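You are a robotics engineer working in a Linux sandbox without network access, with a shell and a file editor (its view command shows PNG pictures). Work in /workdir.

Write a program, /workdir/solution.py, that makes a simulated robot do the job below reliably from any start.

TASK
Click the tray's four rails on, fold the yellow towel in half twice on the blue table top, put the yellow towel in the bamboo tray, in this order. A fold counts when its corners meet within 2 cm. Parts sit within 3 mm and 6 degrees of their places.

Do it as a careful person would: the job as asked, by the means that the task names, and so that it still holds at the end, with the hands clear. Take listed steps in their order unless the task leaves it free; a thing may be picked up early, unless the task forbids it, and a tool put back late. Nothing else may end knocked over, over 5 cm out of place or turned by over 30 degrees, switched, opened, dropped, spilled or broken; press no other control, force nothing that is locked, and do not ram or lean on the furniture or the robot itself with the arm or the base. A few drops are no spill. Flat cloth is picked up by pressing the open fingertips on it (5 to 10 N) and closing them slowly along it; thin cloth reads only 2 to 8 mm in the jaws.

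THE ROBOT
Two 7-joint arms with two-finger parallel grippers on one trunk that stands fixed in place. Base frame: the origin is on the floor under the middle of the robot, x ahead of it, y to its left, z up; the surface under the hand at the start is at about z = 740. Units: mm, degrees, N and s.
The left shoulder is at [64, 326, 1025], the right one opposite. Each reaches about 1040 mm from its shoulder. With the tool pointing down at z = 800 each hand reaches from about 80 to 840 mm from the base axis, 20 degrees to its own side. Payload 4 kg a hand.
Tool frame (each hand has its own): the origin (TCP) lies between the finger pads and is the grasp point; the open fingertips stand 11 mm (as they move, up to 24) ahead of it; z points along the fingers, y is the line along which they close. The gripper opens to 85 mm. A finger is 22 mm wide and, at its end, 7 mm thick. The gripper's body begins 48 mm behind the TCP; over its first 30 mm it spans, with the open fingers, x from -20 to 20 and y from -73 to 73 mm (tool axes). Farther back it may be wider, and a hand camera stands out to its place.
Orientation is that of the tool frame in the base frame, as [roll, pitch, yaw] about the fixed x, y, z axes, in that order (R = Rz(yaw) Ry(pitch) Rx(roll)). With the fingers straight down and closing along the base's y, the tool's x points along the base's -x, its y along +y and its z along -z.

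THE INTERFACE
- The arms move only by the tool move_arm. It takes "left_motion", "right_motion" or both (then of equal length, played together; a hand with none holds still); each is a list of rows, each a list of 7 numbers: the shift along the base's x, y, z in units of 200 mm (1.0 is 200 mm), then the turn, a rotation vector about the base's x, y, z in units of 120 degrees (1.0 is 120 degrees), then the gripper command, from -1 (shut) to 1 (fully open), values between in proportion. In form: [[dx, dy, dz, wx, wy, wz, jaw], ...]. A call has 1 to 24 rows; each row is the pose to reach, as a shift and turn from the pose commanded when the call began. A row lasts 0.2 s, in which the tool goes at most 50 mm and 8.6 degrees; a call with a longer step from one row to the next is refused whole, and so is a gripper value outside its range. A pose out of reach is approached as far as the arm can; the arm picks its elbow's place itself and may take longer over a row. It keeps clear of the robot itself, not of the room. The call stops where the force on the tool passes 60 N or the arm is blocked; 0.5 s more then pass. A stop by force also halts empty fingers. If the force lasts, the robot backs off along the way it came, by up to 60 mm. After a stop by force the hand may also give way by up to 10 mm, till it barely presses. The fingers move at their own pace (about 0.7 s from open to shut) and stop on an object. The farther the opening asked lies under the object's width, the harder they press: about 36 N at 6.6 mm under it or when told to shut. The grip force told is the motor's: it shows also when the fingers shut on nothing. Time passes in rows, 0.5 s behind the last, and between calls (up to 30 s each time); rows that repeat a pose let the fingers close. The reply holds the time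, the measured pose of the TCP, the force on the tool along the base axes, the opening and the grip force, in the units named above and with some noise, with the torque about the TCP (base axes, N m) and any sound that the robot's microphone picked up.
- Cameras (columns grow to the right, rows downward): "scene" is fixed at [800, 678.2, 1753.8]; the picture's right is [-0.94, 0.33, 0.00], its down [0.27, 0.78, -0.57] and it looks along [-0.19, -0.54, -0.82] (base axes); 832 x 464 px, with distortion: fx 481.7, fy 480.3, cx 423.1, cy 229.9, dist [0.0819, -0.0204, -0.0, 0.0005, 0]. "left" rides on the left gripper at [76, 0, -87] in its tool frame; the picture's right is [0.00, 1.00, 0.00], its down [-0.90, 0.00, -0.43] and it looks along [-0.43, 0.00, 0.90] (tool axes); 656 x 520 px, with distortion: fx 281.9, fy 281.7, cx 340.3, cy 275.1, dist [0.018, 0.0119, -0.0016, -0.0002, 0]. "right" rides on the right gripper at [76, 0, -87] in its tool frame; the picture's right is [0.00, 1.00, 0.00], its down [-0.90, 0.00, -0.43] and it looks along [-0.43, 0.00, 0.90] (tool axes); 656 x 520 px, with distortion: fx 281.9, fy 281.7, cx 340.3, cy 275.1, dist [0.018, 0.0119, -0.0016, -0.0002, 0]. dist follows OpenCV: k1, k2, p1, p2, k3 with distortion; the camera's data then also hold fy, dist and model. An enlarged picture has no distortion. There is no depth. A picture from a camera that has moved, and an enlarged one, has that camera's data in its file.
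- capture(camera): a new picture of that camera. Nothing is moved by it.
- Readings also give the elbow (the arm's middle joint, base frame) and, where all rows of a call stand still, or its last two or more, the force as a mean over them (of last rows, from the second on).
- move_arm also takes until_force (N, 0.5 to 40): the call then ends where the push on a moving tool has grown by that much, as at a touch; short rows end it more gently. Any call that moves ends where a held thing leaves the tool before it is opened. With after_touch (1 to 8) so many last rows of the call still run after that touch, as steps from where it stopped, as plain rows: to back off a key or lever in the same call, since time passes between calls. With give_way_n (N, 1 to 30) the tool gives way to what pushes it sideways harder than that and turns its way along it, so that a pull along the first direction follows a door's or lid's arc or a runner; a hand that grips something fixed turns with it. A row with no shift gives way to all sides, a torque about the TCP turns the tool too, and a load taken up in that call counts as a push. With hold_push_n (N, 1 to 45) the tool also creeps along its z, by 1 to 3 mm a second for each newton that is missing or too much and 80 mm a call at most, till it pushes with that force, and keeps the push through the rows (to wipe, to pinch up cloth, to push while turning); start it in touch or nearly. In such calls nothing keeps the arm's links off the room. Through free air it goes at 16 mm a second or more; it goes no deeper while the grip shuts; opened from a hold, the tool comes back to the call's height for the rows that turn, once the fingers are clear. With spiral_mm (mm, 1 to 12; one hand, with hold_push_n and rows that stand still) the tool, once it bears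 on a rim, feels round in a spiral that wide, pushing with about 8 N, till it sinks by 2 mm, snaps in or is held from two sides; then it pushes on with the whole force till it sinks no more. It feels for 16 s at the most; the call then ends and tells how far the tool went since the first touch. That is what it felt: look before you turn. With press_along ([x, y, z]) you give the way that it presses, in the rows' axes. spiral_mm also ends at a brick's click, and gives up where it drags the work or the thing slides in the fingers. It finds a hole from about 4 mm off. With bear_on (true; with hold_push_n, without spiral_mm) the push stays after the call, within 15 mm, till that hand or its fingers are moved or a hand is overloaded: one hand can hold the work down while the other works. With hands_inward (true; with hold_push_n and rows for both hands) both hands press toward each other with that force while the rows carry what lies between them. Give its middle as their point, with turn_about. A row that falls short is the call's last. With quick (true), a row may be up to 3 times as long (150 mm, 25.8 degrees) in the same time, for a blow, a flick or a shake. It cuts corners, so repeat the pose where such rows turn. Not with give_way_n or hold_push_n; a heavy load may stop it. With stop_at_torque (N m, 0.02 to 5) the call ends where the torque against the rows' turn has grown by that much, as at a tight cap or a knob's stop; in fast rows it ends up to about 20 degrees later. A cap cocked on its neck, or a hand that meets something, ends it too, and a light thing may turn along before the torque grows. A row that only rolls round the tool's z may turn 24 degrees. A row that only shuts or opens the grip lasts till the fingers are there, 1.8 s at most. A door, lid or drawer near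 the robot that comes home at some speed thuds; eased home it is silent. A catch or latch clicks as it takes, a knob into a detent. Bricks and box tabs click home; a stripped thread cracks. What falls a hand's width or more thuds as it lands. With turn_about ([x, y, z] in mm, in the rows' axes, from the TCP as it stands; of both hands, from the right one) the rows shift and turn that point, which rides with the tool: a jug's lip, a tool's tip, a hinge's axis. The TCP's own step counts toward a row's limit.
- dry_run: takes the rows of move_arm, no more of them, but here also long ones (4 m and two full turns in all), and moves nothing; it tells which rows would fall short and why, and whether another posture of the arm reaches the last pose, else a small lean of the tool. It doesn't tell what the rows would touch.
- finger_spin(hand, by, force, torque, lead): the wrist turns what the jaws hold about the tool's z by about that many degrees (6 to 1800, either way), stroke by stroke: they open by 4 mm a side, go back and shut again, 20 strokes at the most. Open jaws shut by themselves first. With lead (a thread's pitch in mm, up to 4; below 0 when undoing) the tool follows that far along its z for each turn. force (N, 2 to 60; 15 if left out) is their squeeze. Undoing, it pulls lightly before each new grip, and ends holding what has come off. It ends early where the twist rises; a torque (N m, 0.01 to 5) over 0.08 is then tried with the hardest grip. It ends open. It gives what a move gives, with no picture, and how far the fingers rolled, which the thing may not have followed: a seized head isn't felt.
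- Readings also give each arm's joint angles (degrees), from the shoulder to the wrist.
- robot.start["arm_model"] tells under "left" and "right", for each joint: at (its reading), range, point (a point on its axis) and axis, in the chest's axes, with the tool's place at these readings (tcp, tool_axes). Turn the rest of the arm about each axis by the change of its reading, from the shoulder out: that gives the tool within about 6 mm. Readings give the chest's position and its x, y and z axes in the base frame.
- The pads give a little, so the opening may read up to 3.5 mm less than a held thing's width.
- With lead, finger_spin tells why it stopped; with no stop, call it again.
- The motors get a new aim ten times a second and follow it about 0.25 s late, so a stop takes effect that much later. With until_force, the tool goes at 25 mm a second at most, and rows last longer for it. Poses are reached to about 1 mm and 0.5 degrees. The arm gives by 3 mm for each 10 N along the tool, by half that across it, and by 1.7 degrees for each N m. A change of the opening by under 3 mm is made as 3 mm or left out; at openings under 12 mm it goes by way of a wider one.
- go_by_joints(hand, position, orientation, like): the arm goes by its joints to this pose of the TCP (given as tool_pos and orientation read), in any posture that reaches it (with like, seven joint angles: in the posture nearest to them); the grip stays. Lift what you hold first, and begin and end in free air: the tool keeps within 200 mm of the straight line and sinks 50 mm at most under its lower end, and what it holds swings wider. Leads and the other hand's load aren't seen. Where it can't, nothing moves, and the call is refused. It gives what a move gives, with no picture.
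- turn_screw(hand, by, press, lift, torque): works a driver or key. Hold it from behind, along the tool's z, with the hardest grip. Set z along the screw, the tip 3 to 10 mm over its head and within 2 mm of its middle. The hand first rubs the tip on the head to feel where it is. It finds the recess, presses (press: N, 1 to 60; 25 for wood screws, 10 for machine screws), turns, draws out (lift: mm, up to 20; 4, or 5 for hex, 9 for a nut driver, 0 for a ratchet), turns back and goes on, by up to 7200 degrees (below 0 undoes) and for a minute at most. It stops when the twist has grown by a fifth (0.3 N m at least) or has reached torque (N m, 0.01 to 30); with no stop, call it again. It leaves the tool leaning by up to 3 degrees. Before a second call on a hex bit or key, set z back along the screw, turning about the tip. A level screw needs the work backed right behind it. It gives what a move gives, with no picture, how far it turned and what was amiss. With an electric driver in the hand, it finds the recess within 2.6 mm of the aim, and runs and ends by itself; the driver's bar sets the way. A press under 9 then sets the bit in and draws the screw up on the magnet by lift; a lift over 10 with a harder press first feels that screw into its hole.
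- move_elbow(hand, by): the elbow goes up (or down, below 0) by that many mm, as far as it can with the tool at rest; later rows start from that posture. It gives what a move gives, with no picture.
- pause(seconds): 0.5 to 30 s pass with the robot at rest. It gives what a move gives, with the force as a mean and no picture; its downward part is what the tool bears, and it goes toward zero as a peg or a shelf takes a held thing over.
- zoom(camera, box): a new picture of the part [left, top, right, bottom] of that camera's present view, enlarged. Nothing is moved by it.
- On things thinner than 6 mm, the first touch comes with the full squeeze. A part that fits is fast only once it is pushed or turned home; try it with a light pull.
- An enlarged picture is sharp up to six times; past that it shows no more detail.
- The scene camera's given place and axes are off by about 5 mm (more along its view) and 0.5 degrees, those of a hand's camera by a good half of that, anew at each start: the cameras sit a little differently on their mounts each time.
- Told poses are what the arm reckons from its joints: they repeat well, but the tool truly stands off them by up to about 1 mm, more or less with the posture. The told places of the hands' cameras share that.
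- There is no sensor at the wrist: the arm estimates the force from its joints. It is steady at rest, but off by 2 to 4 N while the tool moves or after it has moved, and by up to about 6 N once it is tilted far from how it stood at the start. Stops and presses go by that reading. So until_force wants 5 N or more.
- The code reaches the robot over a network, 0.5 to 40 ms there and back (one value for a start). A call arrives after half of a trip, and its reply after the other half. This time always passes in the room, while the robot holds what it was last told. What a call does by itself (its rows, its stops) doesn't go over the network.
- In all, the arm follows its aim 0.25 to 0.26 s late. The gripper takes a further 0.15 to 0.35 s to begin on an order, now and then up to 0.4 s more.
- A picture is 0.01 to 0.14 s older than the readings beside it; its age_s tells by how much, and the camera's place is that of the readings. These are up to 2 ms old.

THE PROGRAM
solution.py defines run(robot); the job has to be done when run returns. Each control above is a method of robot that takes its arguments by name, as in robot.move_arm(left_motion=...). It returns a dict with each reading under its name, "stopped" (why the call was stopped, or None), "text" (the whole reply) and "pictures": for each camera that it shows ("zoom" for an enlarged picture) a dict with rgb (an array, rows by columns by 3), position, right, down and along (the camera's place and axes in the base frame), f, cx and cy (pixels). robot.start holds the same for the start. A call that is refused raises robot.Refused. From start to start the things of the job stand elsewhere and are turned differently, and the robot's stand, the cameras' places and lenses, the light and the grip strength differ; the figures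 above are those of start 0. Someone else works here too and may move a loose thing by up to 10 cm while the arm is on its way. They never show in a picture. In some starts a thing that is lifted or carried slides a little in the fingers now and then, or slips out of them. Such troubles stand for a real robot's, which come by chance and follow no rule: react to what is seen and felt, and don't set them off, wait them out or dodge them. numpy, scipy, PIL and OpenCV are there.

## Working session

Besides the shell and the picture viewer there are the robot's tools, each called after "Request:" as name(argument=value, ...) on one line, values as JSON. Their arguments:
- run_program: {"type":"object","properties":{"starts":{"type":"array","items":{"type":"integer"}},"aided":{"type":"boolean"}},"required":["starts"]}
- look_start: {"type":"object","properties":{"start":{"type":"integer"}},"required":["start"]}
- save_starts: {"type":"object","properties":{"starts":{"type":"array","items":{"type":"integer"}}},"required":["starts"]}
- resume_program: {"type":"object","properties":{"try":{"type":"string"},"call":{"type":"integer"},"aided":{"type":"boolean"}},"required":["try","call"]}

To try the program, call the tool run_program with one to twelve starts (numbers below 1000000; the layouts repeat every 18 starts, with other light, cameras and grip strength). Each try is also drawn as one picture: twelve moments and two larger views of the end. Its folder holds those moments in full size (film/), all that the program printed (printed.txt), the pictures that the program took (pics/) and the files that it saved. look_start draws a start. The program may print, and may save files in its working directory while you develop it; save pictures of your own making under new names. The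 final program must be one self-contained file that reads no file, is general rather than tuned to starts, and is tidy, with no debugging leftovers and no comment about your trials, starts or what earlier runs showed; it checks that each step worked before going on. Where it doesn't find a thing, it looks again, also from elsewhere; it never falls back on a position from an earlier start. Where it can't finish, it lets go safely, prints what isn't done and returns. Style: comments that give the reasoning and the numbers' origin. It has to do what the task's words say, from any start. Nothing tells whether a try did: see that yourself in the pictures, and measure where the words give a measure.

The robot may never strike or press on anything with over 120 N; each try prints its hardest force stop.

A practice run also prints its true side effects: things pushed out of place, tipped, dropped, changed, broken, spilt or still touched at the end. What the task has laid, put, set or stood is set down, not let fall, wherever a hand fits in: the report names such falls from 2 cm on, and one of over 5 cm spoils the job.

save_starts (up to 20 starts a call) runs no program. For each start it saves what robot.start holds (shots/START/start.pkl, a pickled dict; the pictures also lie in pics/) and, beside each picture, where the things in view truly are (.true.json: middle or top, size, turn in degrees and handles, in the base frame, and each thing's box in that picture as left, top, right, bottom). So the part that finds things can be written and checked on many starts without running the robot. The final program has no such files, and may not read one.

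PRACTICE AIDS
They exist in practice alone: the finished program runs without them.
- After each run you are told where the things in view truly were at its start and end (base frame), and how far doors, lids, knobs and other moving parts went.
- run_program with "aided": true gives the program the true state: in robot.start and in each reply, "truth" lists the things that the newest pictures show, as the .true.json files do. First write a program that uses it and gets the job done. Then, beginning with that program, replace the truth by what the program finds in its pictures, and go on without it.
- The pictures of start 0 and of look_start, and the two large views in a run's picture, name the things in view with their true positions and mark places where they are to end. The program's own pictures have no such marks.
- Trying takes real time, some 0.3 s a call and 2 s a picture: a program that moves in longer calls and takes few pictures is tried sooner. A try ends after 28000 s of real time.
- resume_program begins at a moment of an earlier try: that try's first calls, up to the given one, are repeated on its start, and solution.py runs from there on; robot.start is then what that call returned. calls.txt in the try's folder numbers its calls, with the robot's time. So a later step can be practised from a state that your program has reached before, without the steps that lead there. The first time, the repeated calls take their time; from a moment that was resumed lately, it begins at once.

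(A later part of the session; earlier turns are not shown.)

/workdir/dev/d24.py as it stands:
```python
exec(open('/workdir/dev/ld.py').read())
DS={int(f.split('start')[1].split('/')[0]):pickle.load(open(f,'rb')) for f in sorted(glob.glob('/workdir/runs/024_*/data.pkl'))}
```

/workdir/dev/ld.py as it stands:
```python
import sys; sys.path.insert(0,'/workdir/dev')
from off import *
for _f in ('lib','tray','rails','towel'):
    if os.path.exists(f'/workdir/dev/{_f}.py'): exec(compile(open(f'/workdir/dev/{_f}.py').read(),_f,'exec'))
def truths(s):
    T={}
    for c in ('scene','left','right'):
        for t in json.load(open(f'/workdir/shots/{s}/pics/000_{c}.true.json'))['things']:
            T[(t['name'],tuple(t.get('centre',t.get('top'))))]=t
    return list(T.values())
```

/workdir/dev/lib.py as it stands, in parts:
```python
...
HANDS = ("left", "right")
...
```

View /workdir/pics/m.png

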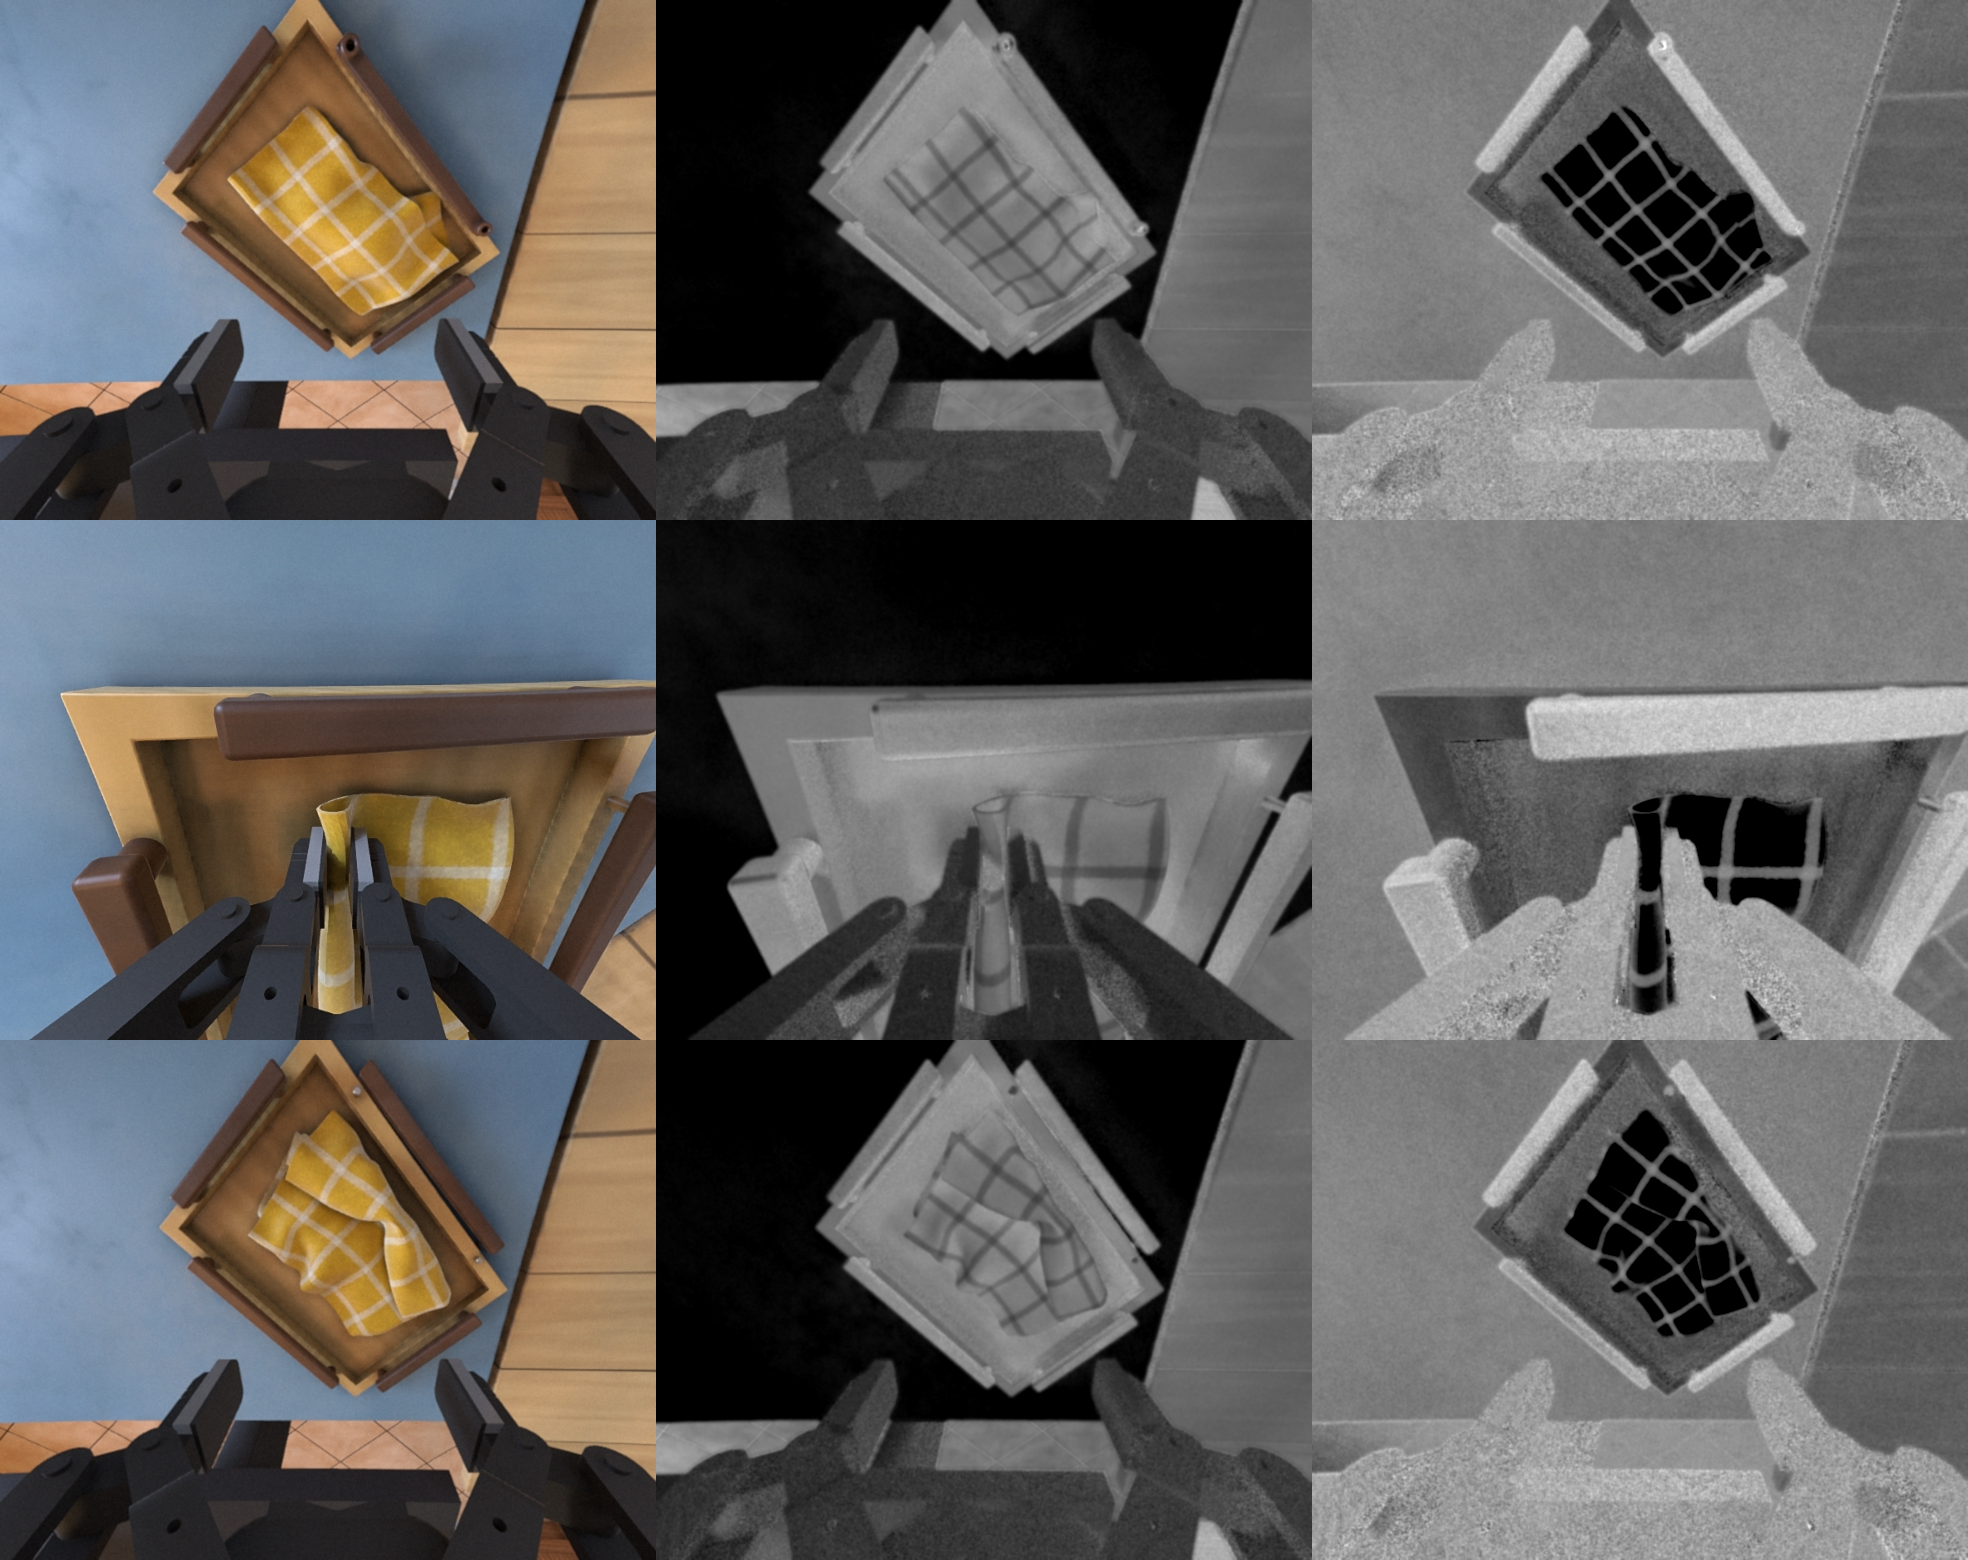

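```bash
cd /workdir && python3 - <<'E'
exec(open('/workdir/dev/d24.py').read())
np.set_printoptions(precision=2)
for s in range(18):
    S=pickle.load(open(f'shots/{s}/start.pkl','rb')); o=[]
    for h in HANDS:
        p=S['pictures'][h]; R=Rotation.from_euler('xyz',S[h+'_orientation'],degrees=True).as_matrix()
        o+=[p['rgb'].shape[:2],round(p['f']),round(p['cx']),round(p['cy']),(np.array(p['position'])-S[h+'_tool_pos'])@R,np.array(p['along'])@R, np.array(p['dist'][:2])]
    print(s,*o,S['chest position'])
print([round(D['survey_left']['pic']['f']) for D in DS.values()])
for t in truths(1):
    if 'centre' in t and 'tray' not in t['name'] and 'towel' not in t['name']: print(t['name'],t['centre'],t['size'],t['yaw'],t['foot_top_z'])
E
grep -h "stopped\|touch" runs/0{07,13}_start0/log.txt | head -5; head -c 1500 runs/007_start0/log.txt; sed -n 20,45p runs/007_start0/log.txt | cut -c1-250
```

```text
0 (520, 656) 282 340 275 [ 75.9    0.27 -87.  ] [-0.43 -0.    0.9 ] [0.02 0.01] (520, 656) 282 340 275 [ 76.7    0.55 -87.2 ] [-0.43 -0.    0.9 ] [0.02 0.01] [0.0, -0.1, 1024.9]
1 (520, 656) 282 340 275 [ 76.25   0.   -87.07] [-0.43 -0.    0.9 ] [0.02 0.01] (520, 656) 282 340 275 [ 76.85  -0.11 -86.83] [-0.43 -0.    0.9 ] [0.02 0.01] [0.1, 0.0, 1024.7]
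2 (520, 656) 282 340 275 [ 76.4   0.  -87. ] [-0.43  0.    0.9 ] [0.02 0.01] (520, 656) 282 340 275 [ 76.7  -0.4 -86.5] [-0.43  0.    0.9 ] [0.02 0.01] [0.0, 0.1, 1024.8]
3 (520, 656) 282 340 275 [ 76.25  -0.02 -87.23] [-0.43  0.    0.9 ] [0.02 0.01] (520, 656) 282 340 275 [ 76.9   0.3 -86.8] [-0.43  0.    0.9 ] [0.02 0.01] [-0.0, -0.1, 1024.9]
4 (520, 656) 282 340 275 [ 76.1   -0.57 -87.1 ] [-0.43  0.    0.9 ] [0.02 0.01] (520, 656) 282 340 275 [ 75.85  -0.   -86.63] [-0.43  0.    0.9 ] [0.02 0.01] [0.1, -0.1, 1024.9]
5 (520, 656) 282 340 275 [ 76.4   -0.57 -87.  ] [-0.43  0.    0.9 ] [0.02 0.01] (520, 656) 282 340 275 [ 75.45  -0.5  -87.03] [-0.43  0.    0.9 ] [0.02 0.01] [0.1, -0.0, 1024.8]
6 (520, 656) 282 340 275 [ 76.45   0.25 -87.17] [-0.43  0.    0.9 ] [0.02 0.01] (520, 656) 282 340 275 [ 77.     0.23 -86.67] [-0.43  0.    0.9 ] [0.02 0.01] [0.0, 0.1, 1024.9]
7 (520, 656) 282 340 275 [ 76.4   -0.03 -87.3 ] [-0.43  0.    0.9 ] [0.02 0.01] (520, 656) 282 340 275 [ 76.15  -0.75 -87.03] [-0.43  0.    0.9 ] [0.02 0.01] [0.0, 0.0, 1024.8]
8 (520, 656) 282 340 275 [ 76.8    0.21 -86.97] [-0.43 -0.    0.9 ] [0.02 0.01] (520, 656) 282 340 275 [ 76.2  -0.7 -86.8] [-0.43 -0.    0.9 ] [0.02 0.01] [0.1, 0.0, 1024.7]
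9 (520, 656) 282 340 275 [ 76.65   0.17 -86.83] [-0.43 -0.    0.9 ] [0.02 0.01] (520, 656) 282 340 275 [ 76.6    0.25 -86.8 ] [-0.43 -0.    0.9 ] [0.02 0.01] [0.1, 0.1, 1024.8]
10 (520, 656) 282 340 275 [ 75.9   0.  -86.6] [-0.43  0.    0.9 ] [0.02 0.01] (520, 656) 282 340 275 [ 76.5    0.23 -87.07] [-0.43  0.    0.9 ] [0.02 0.01] [-0.1, -0.1, 1024.8]
11 (520, 656) 282 340 275 [ 76.7  -0.4 -87. ] [-0.43  0.    0.9 ] [0.02 0.01] (520, 656) 282 340 275 [ 75.8   -0.32 -86.9 ] [-0.43 -0.    0.9 ] [0.02 0.01] [0.1, -0.1, 1024.8]
12 (520, 656) 282 340 275 [ 76.4    0.43 -87.1 ] [-0.43  0.    0.9 ] [0.02 0.01] (520, 656) 282 340 275 [ 77.15  -0.3  -86.63] [-0.43  0.    0.9 ] [0.02 0.01] [-0.0, 0.0, 1024.7]
13 (520, 656) 282 340 275 [ 76.3   -0.57 -86.9 ] [-0.43  0.    0.9 ] [0.02 0.01] (520, 656) 282 340 275 [ 76.    0.  -86.7] [-0.43  0.    0.9 ] [0.02 0.01] [-0.0, -0.1, 1024.9]
14 (520, 656) 282 340 275 [ 76.65   0.3  -87.03] [-0.43  0.    0.9 ] [0.02 0.01] (520, 656) 282 340 275 [ 76.6  -0.7 -86.9] [-0.43  0.    0.9 ] [0.02 0.01] [0.0, 0.0, 1024.6]
15 (520, 656) 282 340 275 [ 76.4   -0.53 -87.2 ] [-0.43  0.    0.9 ] [0.02 0.01] (520, 656) 282 340 275 [ 75.7   -0.17 -86.9 ] [-0.43  0.    0.9 ] [0.02 0.01] [0.1, 0.0, 1024.9]
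16 (520, 656) 282 340 275 [ 75.85  -0.2  -87.03] [-0.43 -0.    0.9 ] [0.02 0.01] (520, 656) 282 340 275 [ 76.2   0.5 -86.7] [-0.43 -0.    0.9 ] [0.02 0.01] [0.1, 0.0, 1024.7]
17 (520, 656) 282 340 275 [ 76.15  -0.07 -86.93] [-0.43 -0.    0.9 ] [0.02 0.01] (520, 656) 282 340 275 [ 76.35   0.73 -86.93] [-0.43  0.    0.9 ] [0.02 0.01] [0.1, -0.0, 1024.8]
[282, 282, 282, 282, 282, 282, 282, 282, 282, 282, 282, 282]
cutlery divider [461.0, 560.0, 795.0] [48.0, 4.0, 102.0] -90.0 [744.0, 846.0]
cutlery holder [558.0, 560.0, 784.0] [56.0, 96.0, 88.0] -90.0 [740.0, 828.0]
cutlery divider [425.0, 560.0, 795.0] [48.0, 4.0, 102.0] -90.0 [744.0, 846.0]
divider packing [443.0, 560.0, 752.0] [64.0, 60.0, 24.0] -90.0 [740.0, 764.0]
drain bung [363.0, 560.0, 751.0] [24.0, 24.0, 22.0] -90.0 [740.0, 762.0]
glass prong [535.0, 645.0, 801.0] [10.0, 10.0, 114.0] -90.0 [744.0, 858.0]
glass prong [579.0, 645.0, 801.0] [10.0, 10.0, 114.0] -90.0 [744.0, 858.0]
glass prong [491.0, 645.0, 801.0] [10.0, 10.0, 114.0] -90.0 [744.0, 858.0]
   right [ 542.8 -163.2  807.9   43.    -0.1    0.1    0. ] w 14.8 F [-1.7  1.  -2.6] stopped in row 6 (right hand): the force on the tool changed by as much as was asked; the commanded pose now lies on the row's line, as far along as the tool got {}
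   right [ 688.7 -318.4  796.2   43.1    0.1    0.1    0. ] w 14.8 F [ 0.4 -1.6 -1. ] stopped in row 12 (right hand): the force on the tool changed by as much as was asked; the commanded pose now lies on the row's line, as far along as the tool got {}
   right [ 719.4 -153.6  807.2  -46.8   -0.1   -0.2    0. ] w 14.8 F [ 0.2  1.2 -0.9] stopped in row 7 (right hand): the force on the tool changed by as much as was asked; the commanded pose now lies on the row's line, as far along as the tool got {}
   right [ 510.3 -351.6  809.8  -46.5   -0.1   -0.4    0. ] w 14.8 F [ 1.  -0.4  0.3] stopped in row 5 (right hand): the force on the tool changed by as much as was asked; the commanded pose now lies on the row's line, as far along as the tool got {}
[ 609.4 -245.4   43.1] [ 1.5  1.5 -2.7 -0.2  0.   0. ] 264
   left [458.6 220.9 766.  -99.1   0.1  -0.    0. ] w 13.3 F [ 0.8  1.  -1.3] None {}
   left [442.8  33.3 912.8   0.5   0.2 -45.    0. ] w 13.0 F [-1.9  3.1 -1.2] None {}
   right [488.1 -37.2 958.3  -0.1  -0.2  44.9  36. ] w 35.6 F [ 0.4 -2.1  1.8] None {}
[([459.0, 405.0, 747.0], 127.0, 90), ([481.0, 26.0, 895.0], 90.0, 45), ([704.0, 421.0, 747.0], 152.0, 90), ([584.0, 247.0, 747.0], -49.0, 90)]
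   right [487.   10.8 908.7   0.   -0.2  44.9  36. ] w 35.6 F [-0.5 -1.1  0. ] None {}
   right [486.9  11.  909.    0.   -0.2  44.9   0. ] w 14.8 F [-0.3  0.2  1. ] None {}
   left [442.9  33.  912.5   0.2   0.1 -45.    0. ] w 13.0 F [-1.6  0.7 -3.7] None {}
   right [487.   10.8 908.5   0.   -0.2  44.9   0. ] w 14.8 F [-0.5 -0.7 -0.4] None {}
[([459.0, 405.0, 747.0], 127.0, 90), ([557.0, -186.0, 880.0], 133.0, 0), ([704.0, 421.0, 747.0], 152.0, 90), ([584.0, 247.0, 747.0], -49.0, 90)] [ 537.  -167.9]
   right [ 561.6 -180.9  900.7   43.     0.1    0.2    0. ] w 14.8 F [-0.7  0.6 -0.8] None {}
   right [ 542.1 -162.   813.5   43.5    0.     0.1    0. ] w 14.8 F [ 0.5  0.8 -1.6] None {}
   right [ 541.8 -162.4  813.    42.9   -0.1    0.1    0. ] w 14.8 F [-0.3  0.8 -1.8] None {}
   right [ 542.8 -163.2  807.9   43.    -0.1    0.1    0. ] w 14.8 F [-1.7  1.  -2.6] stopped in row 6 (right hand): the force on the tool changed by as much as was asked; the commanded pose now lies on the row's line, as far along as the tool got {right joints allow a turn about the tool's z of: [250.0, -200.0]
  axes: [[1.0, 0.0, 0.0006], [0.0, 1.0, -0.0001], [-0.0006, 0.0001, 1.0]]
heard: snap
[([459.0, 405.0, 747.0], 127.0, 90), ([538.0, -169.0, 779.0], 133.0, 0), ([704.0, 421.0, 747.0], 152.0, 90), ([584.0, 247.0, 747.0], -49.0, 90)]
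   left [484.6 431.7 766.2  36.9  -0.1  -0.2   0. ] w 13.3 F [ 0.4  2.1 -0.8] None {}
   left [ 442.8   33.2  913.2 -179.8    0.2  -44.9    0. ] w 13.0 F [-2.9  2.2 -0.8] None {}
   right [487.3 -37.9 957.3   0.1  -0.2  45.   36. ] w 36.4 F [0.  0.3 0.8] None {}
[([482.0, 16.0, 904.0], 90.0, 135), ([538.0, -169.0, 779.0], 133.0, 0), ([704.0, 421.0, 747.0], 152.0, 90), ([584.0, 247.0, 747.0], -49.0, 90)]
   right [487.9  12.2 908.4  -0.   -0.1  45.   36. ] w 36.4 F [ 1.5  0.  -0.4] None {}
   right [488.9  11.2 908.8   0.    0.   45.    0. ] w 14.8 F [1.2 0.2 0. ] None {}
   left [ 443.3   33.4  912.9 -179.7    0.2  -44.9    0. ] w 13.0 F [-2.4  1.1 -1.2] None {}
   right [488.9  11.3 908.8   0.    0.   45.    0. ] w 14.8 F [0.5 0.1 0.2] None {}
[([665.0, -306.0, 893.0], 133.0, 180), ([538.0, -169.0, 779.0], 133.0, 0), ([704.0, 421.0, 747.0], 152.0, 90), ([584.0, 247.0, 747.0], -49.0, 90)] [ 681.8 -322.8]
   right [ 670.6 -299.6  900.1   43.1   -0.    -0.1    0. ] w 14.8 F [-0.7  0.6 -0.5] None {}
   right [ 689.  -317.8  813.9   43.2    0.     0.3    0. ] w 14.8 F [ 0.7  0.1 -1.1] None {}
   right [ 688.4 -318.9  813.8   43.2   -0.1   -0.1    0. ] w 14.8 F [ 1.   0.8 -1. ] None {}
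   right [ 688.7 -318.4  796.2   43.1    0.1    0.1    0. ] w 14.8 F [ 0.4 -1.6 -1. ] stopped in row 12 (right hand): the force on the tool changed by as much as was asked; the commanded pose now lies on the row's line, as far along as the tool got {
   right [ 690.2 -317.1  789.8   43.1    0.6    0.1    0. ] w 14.8 F [-10.9  -1.   28.8] None {}
dth: 14.8
right_finger_force: 35.9
right_joint angles: [6.7, 57.5, 13.1, 62.4, -12.9, 61.0, 49.8]
right_elbow: [413.9, -294.0, 1250.0]
right joints allow a turn about the tool's z of: [250.0, -160.0]
  axes: [[1.0, 0.0, 0.001], [0.0, 1.0, -0.0003], [-0.001, 0.0003, 1.0]]
[([684.0, -325.0, 789.0], 133.0, 180), ([538.0, -169.0, 779.0], 133.0, 0), ([704.0, 421.0, 747.0], 152.0, 90), ([584.0, 247.0, 747.0], -49.0, 90)]
   left [553.8 270.9 766.5 -49.1  -0.2  -0.1   0. ] w 13.0 F [-1.  -1.2 -1.6] None {}
```

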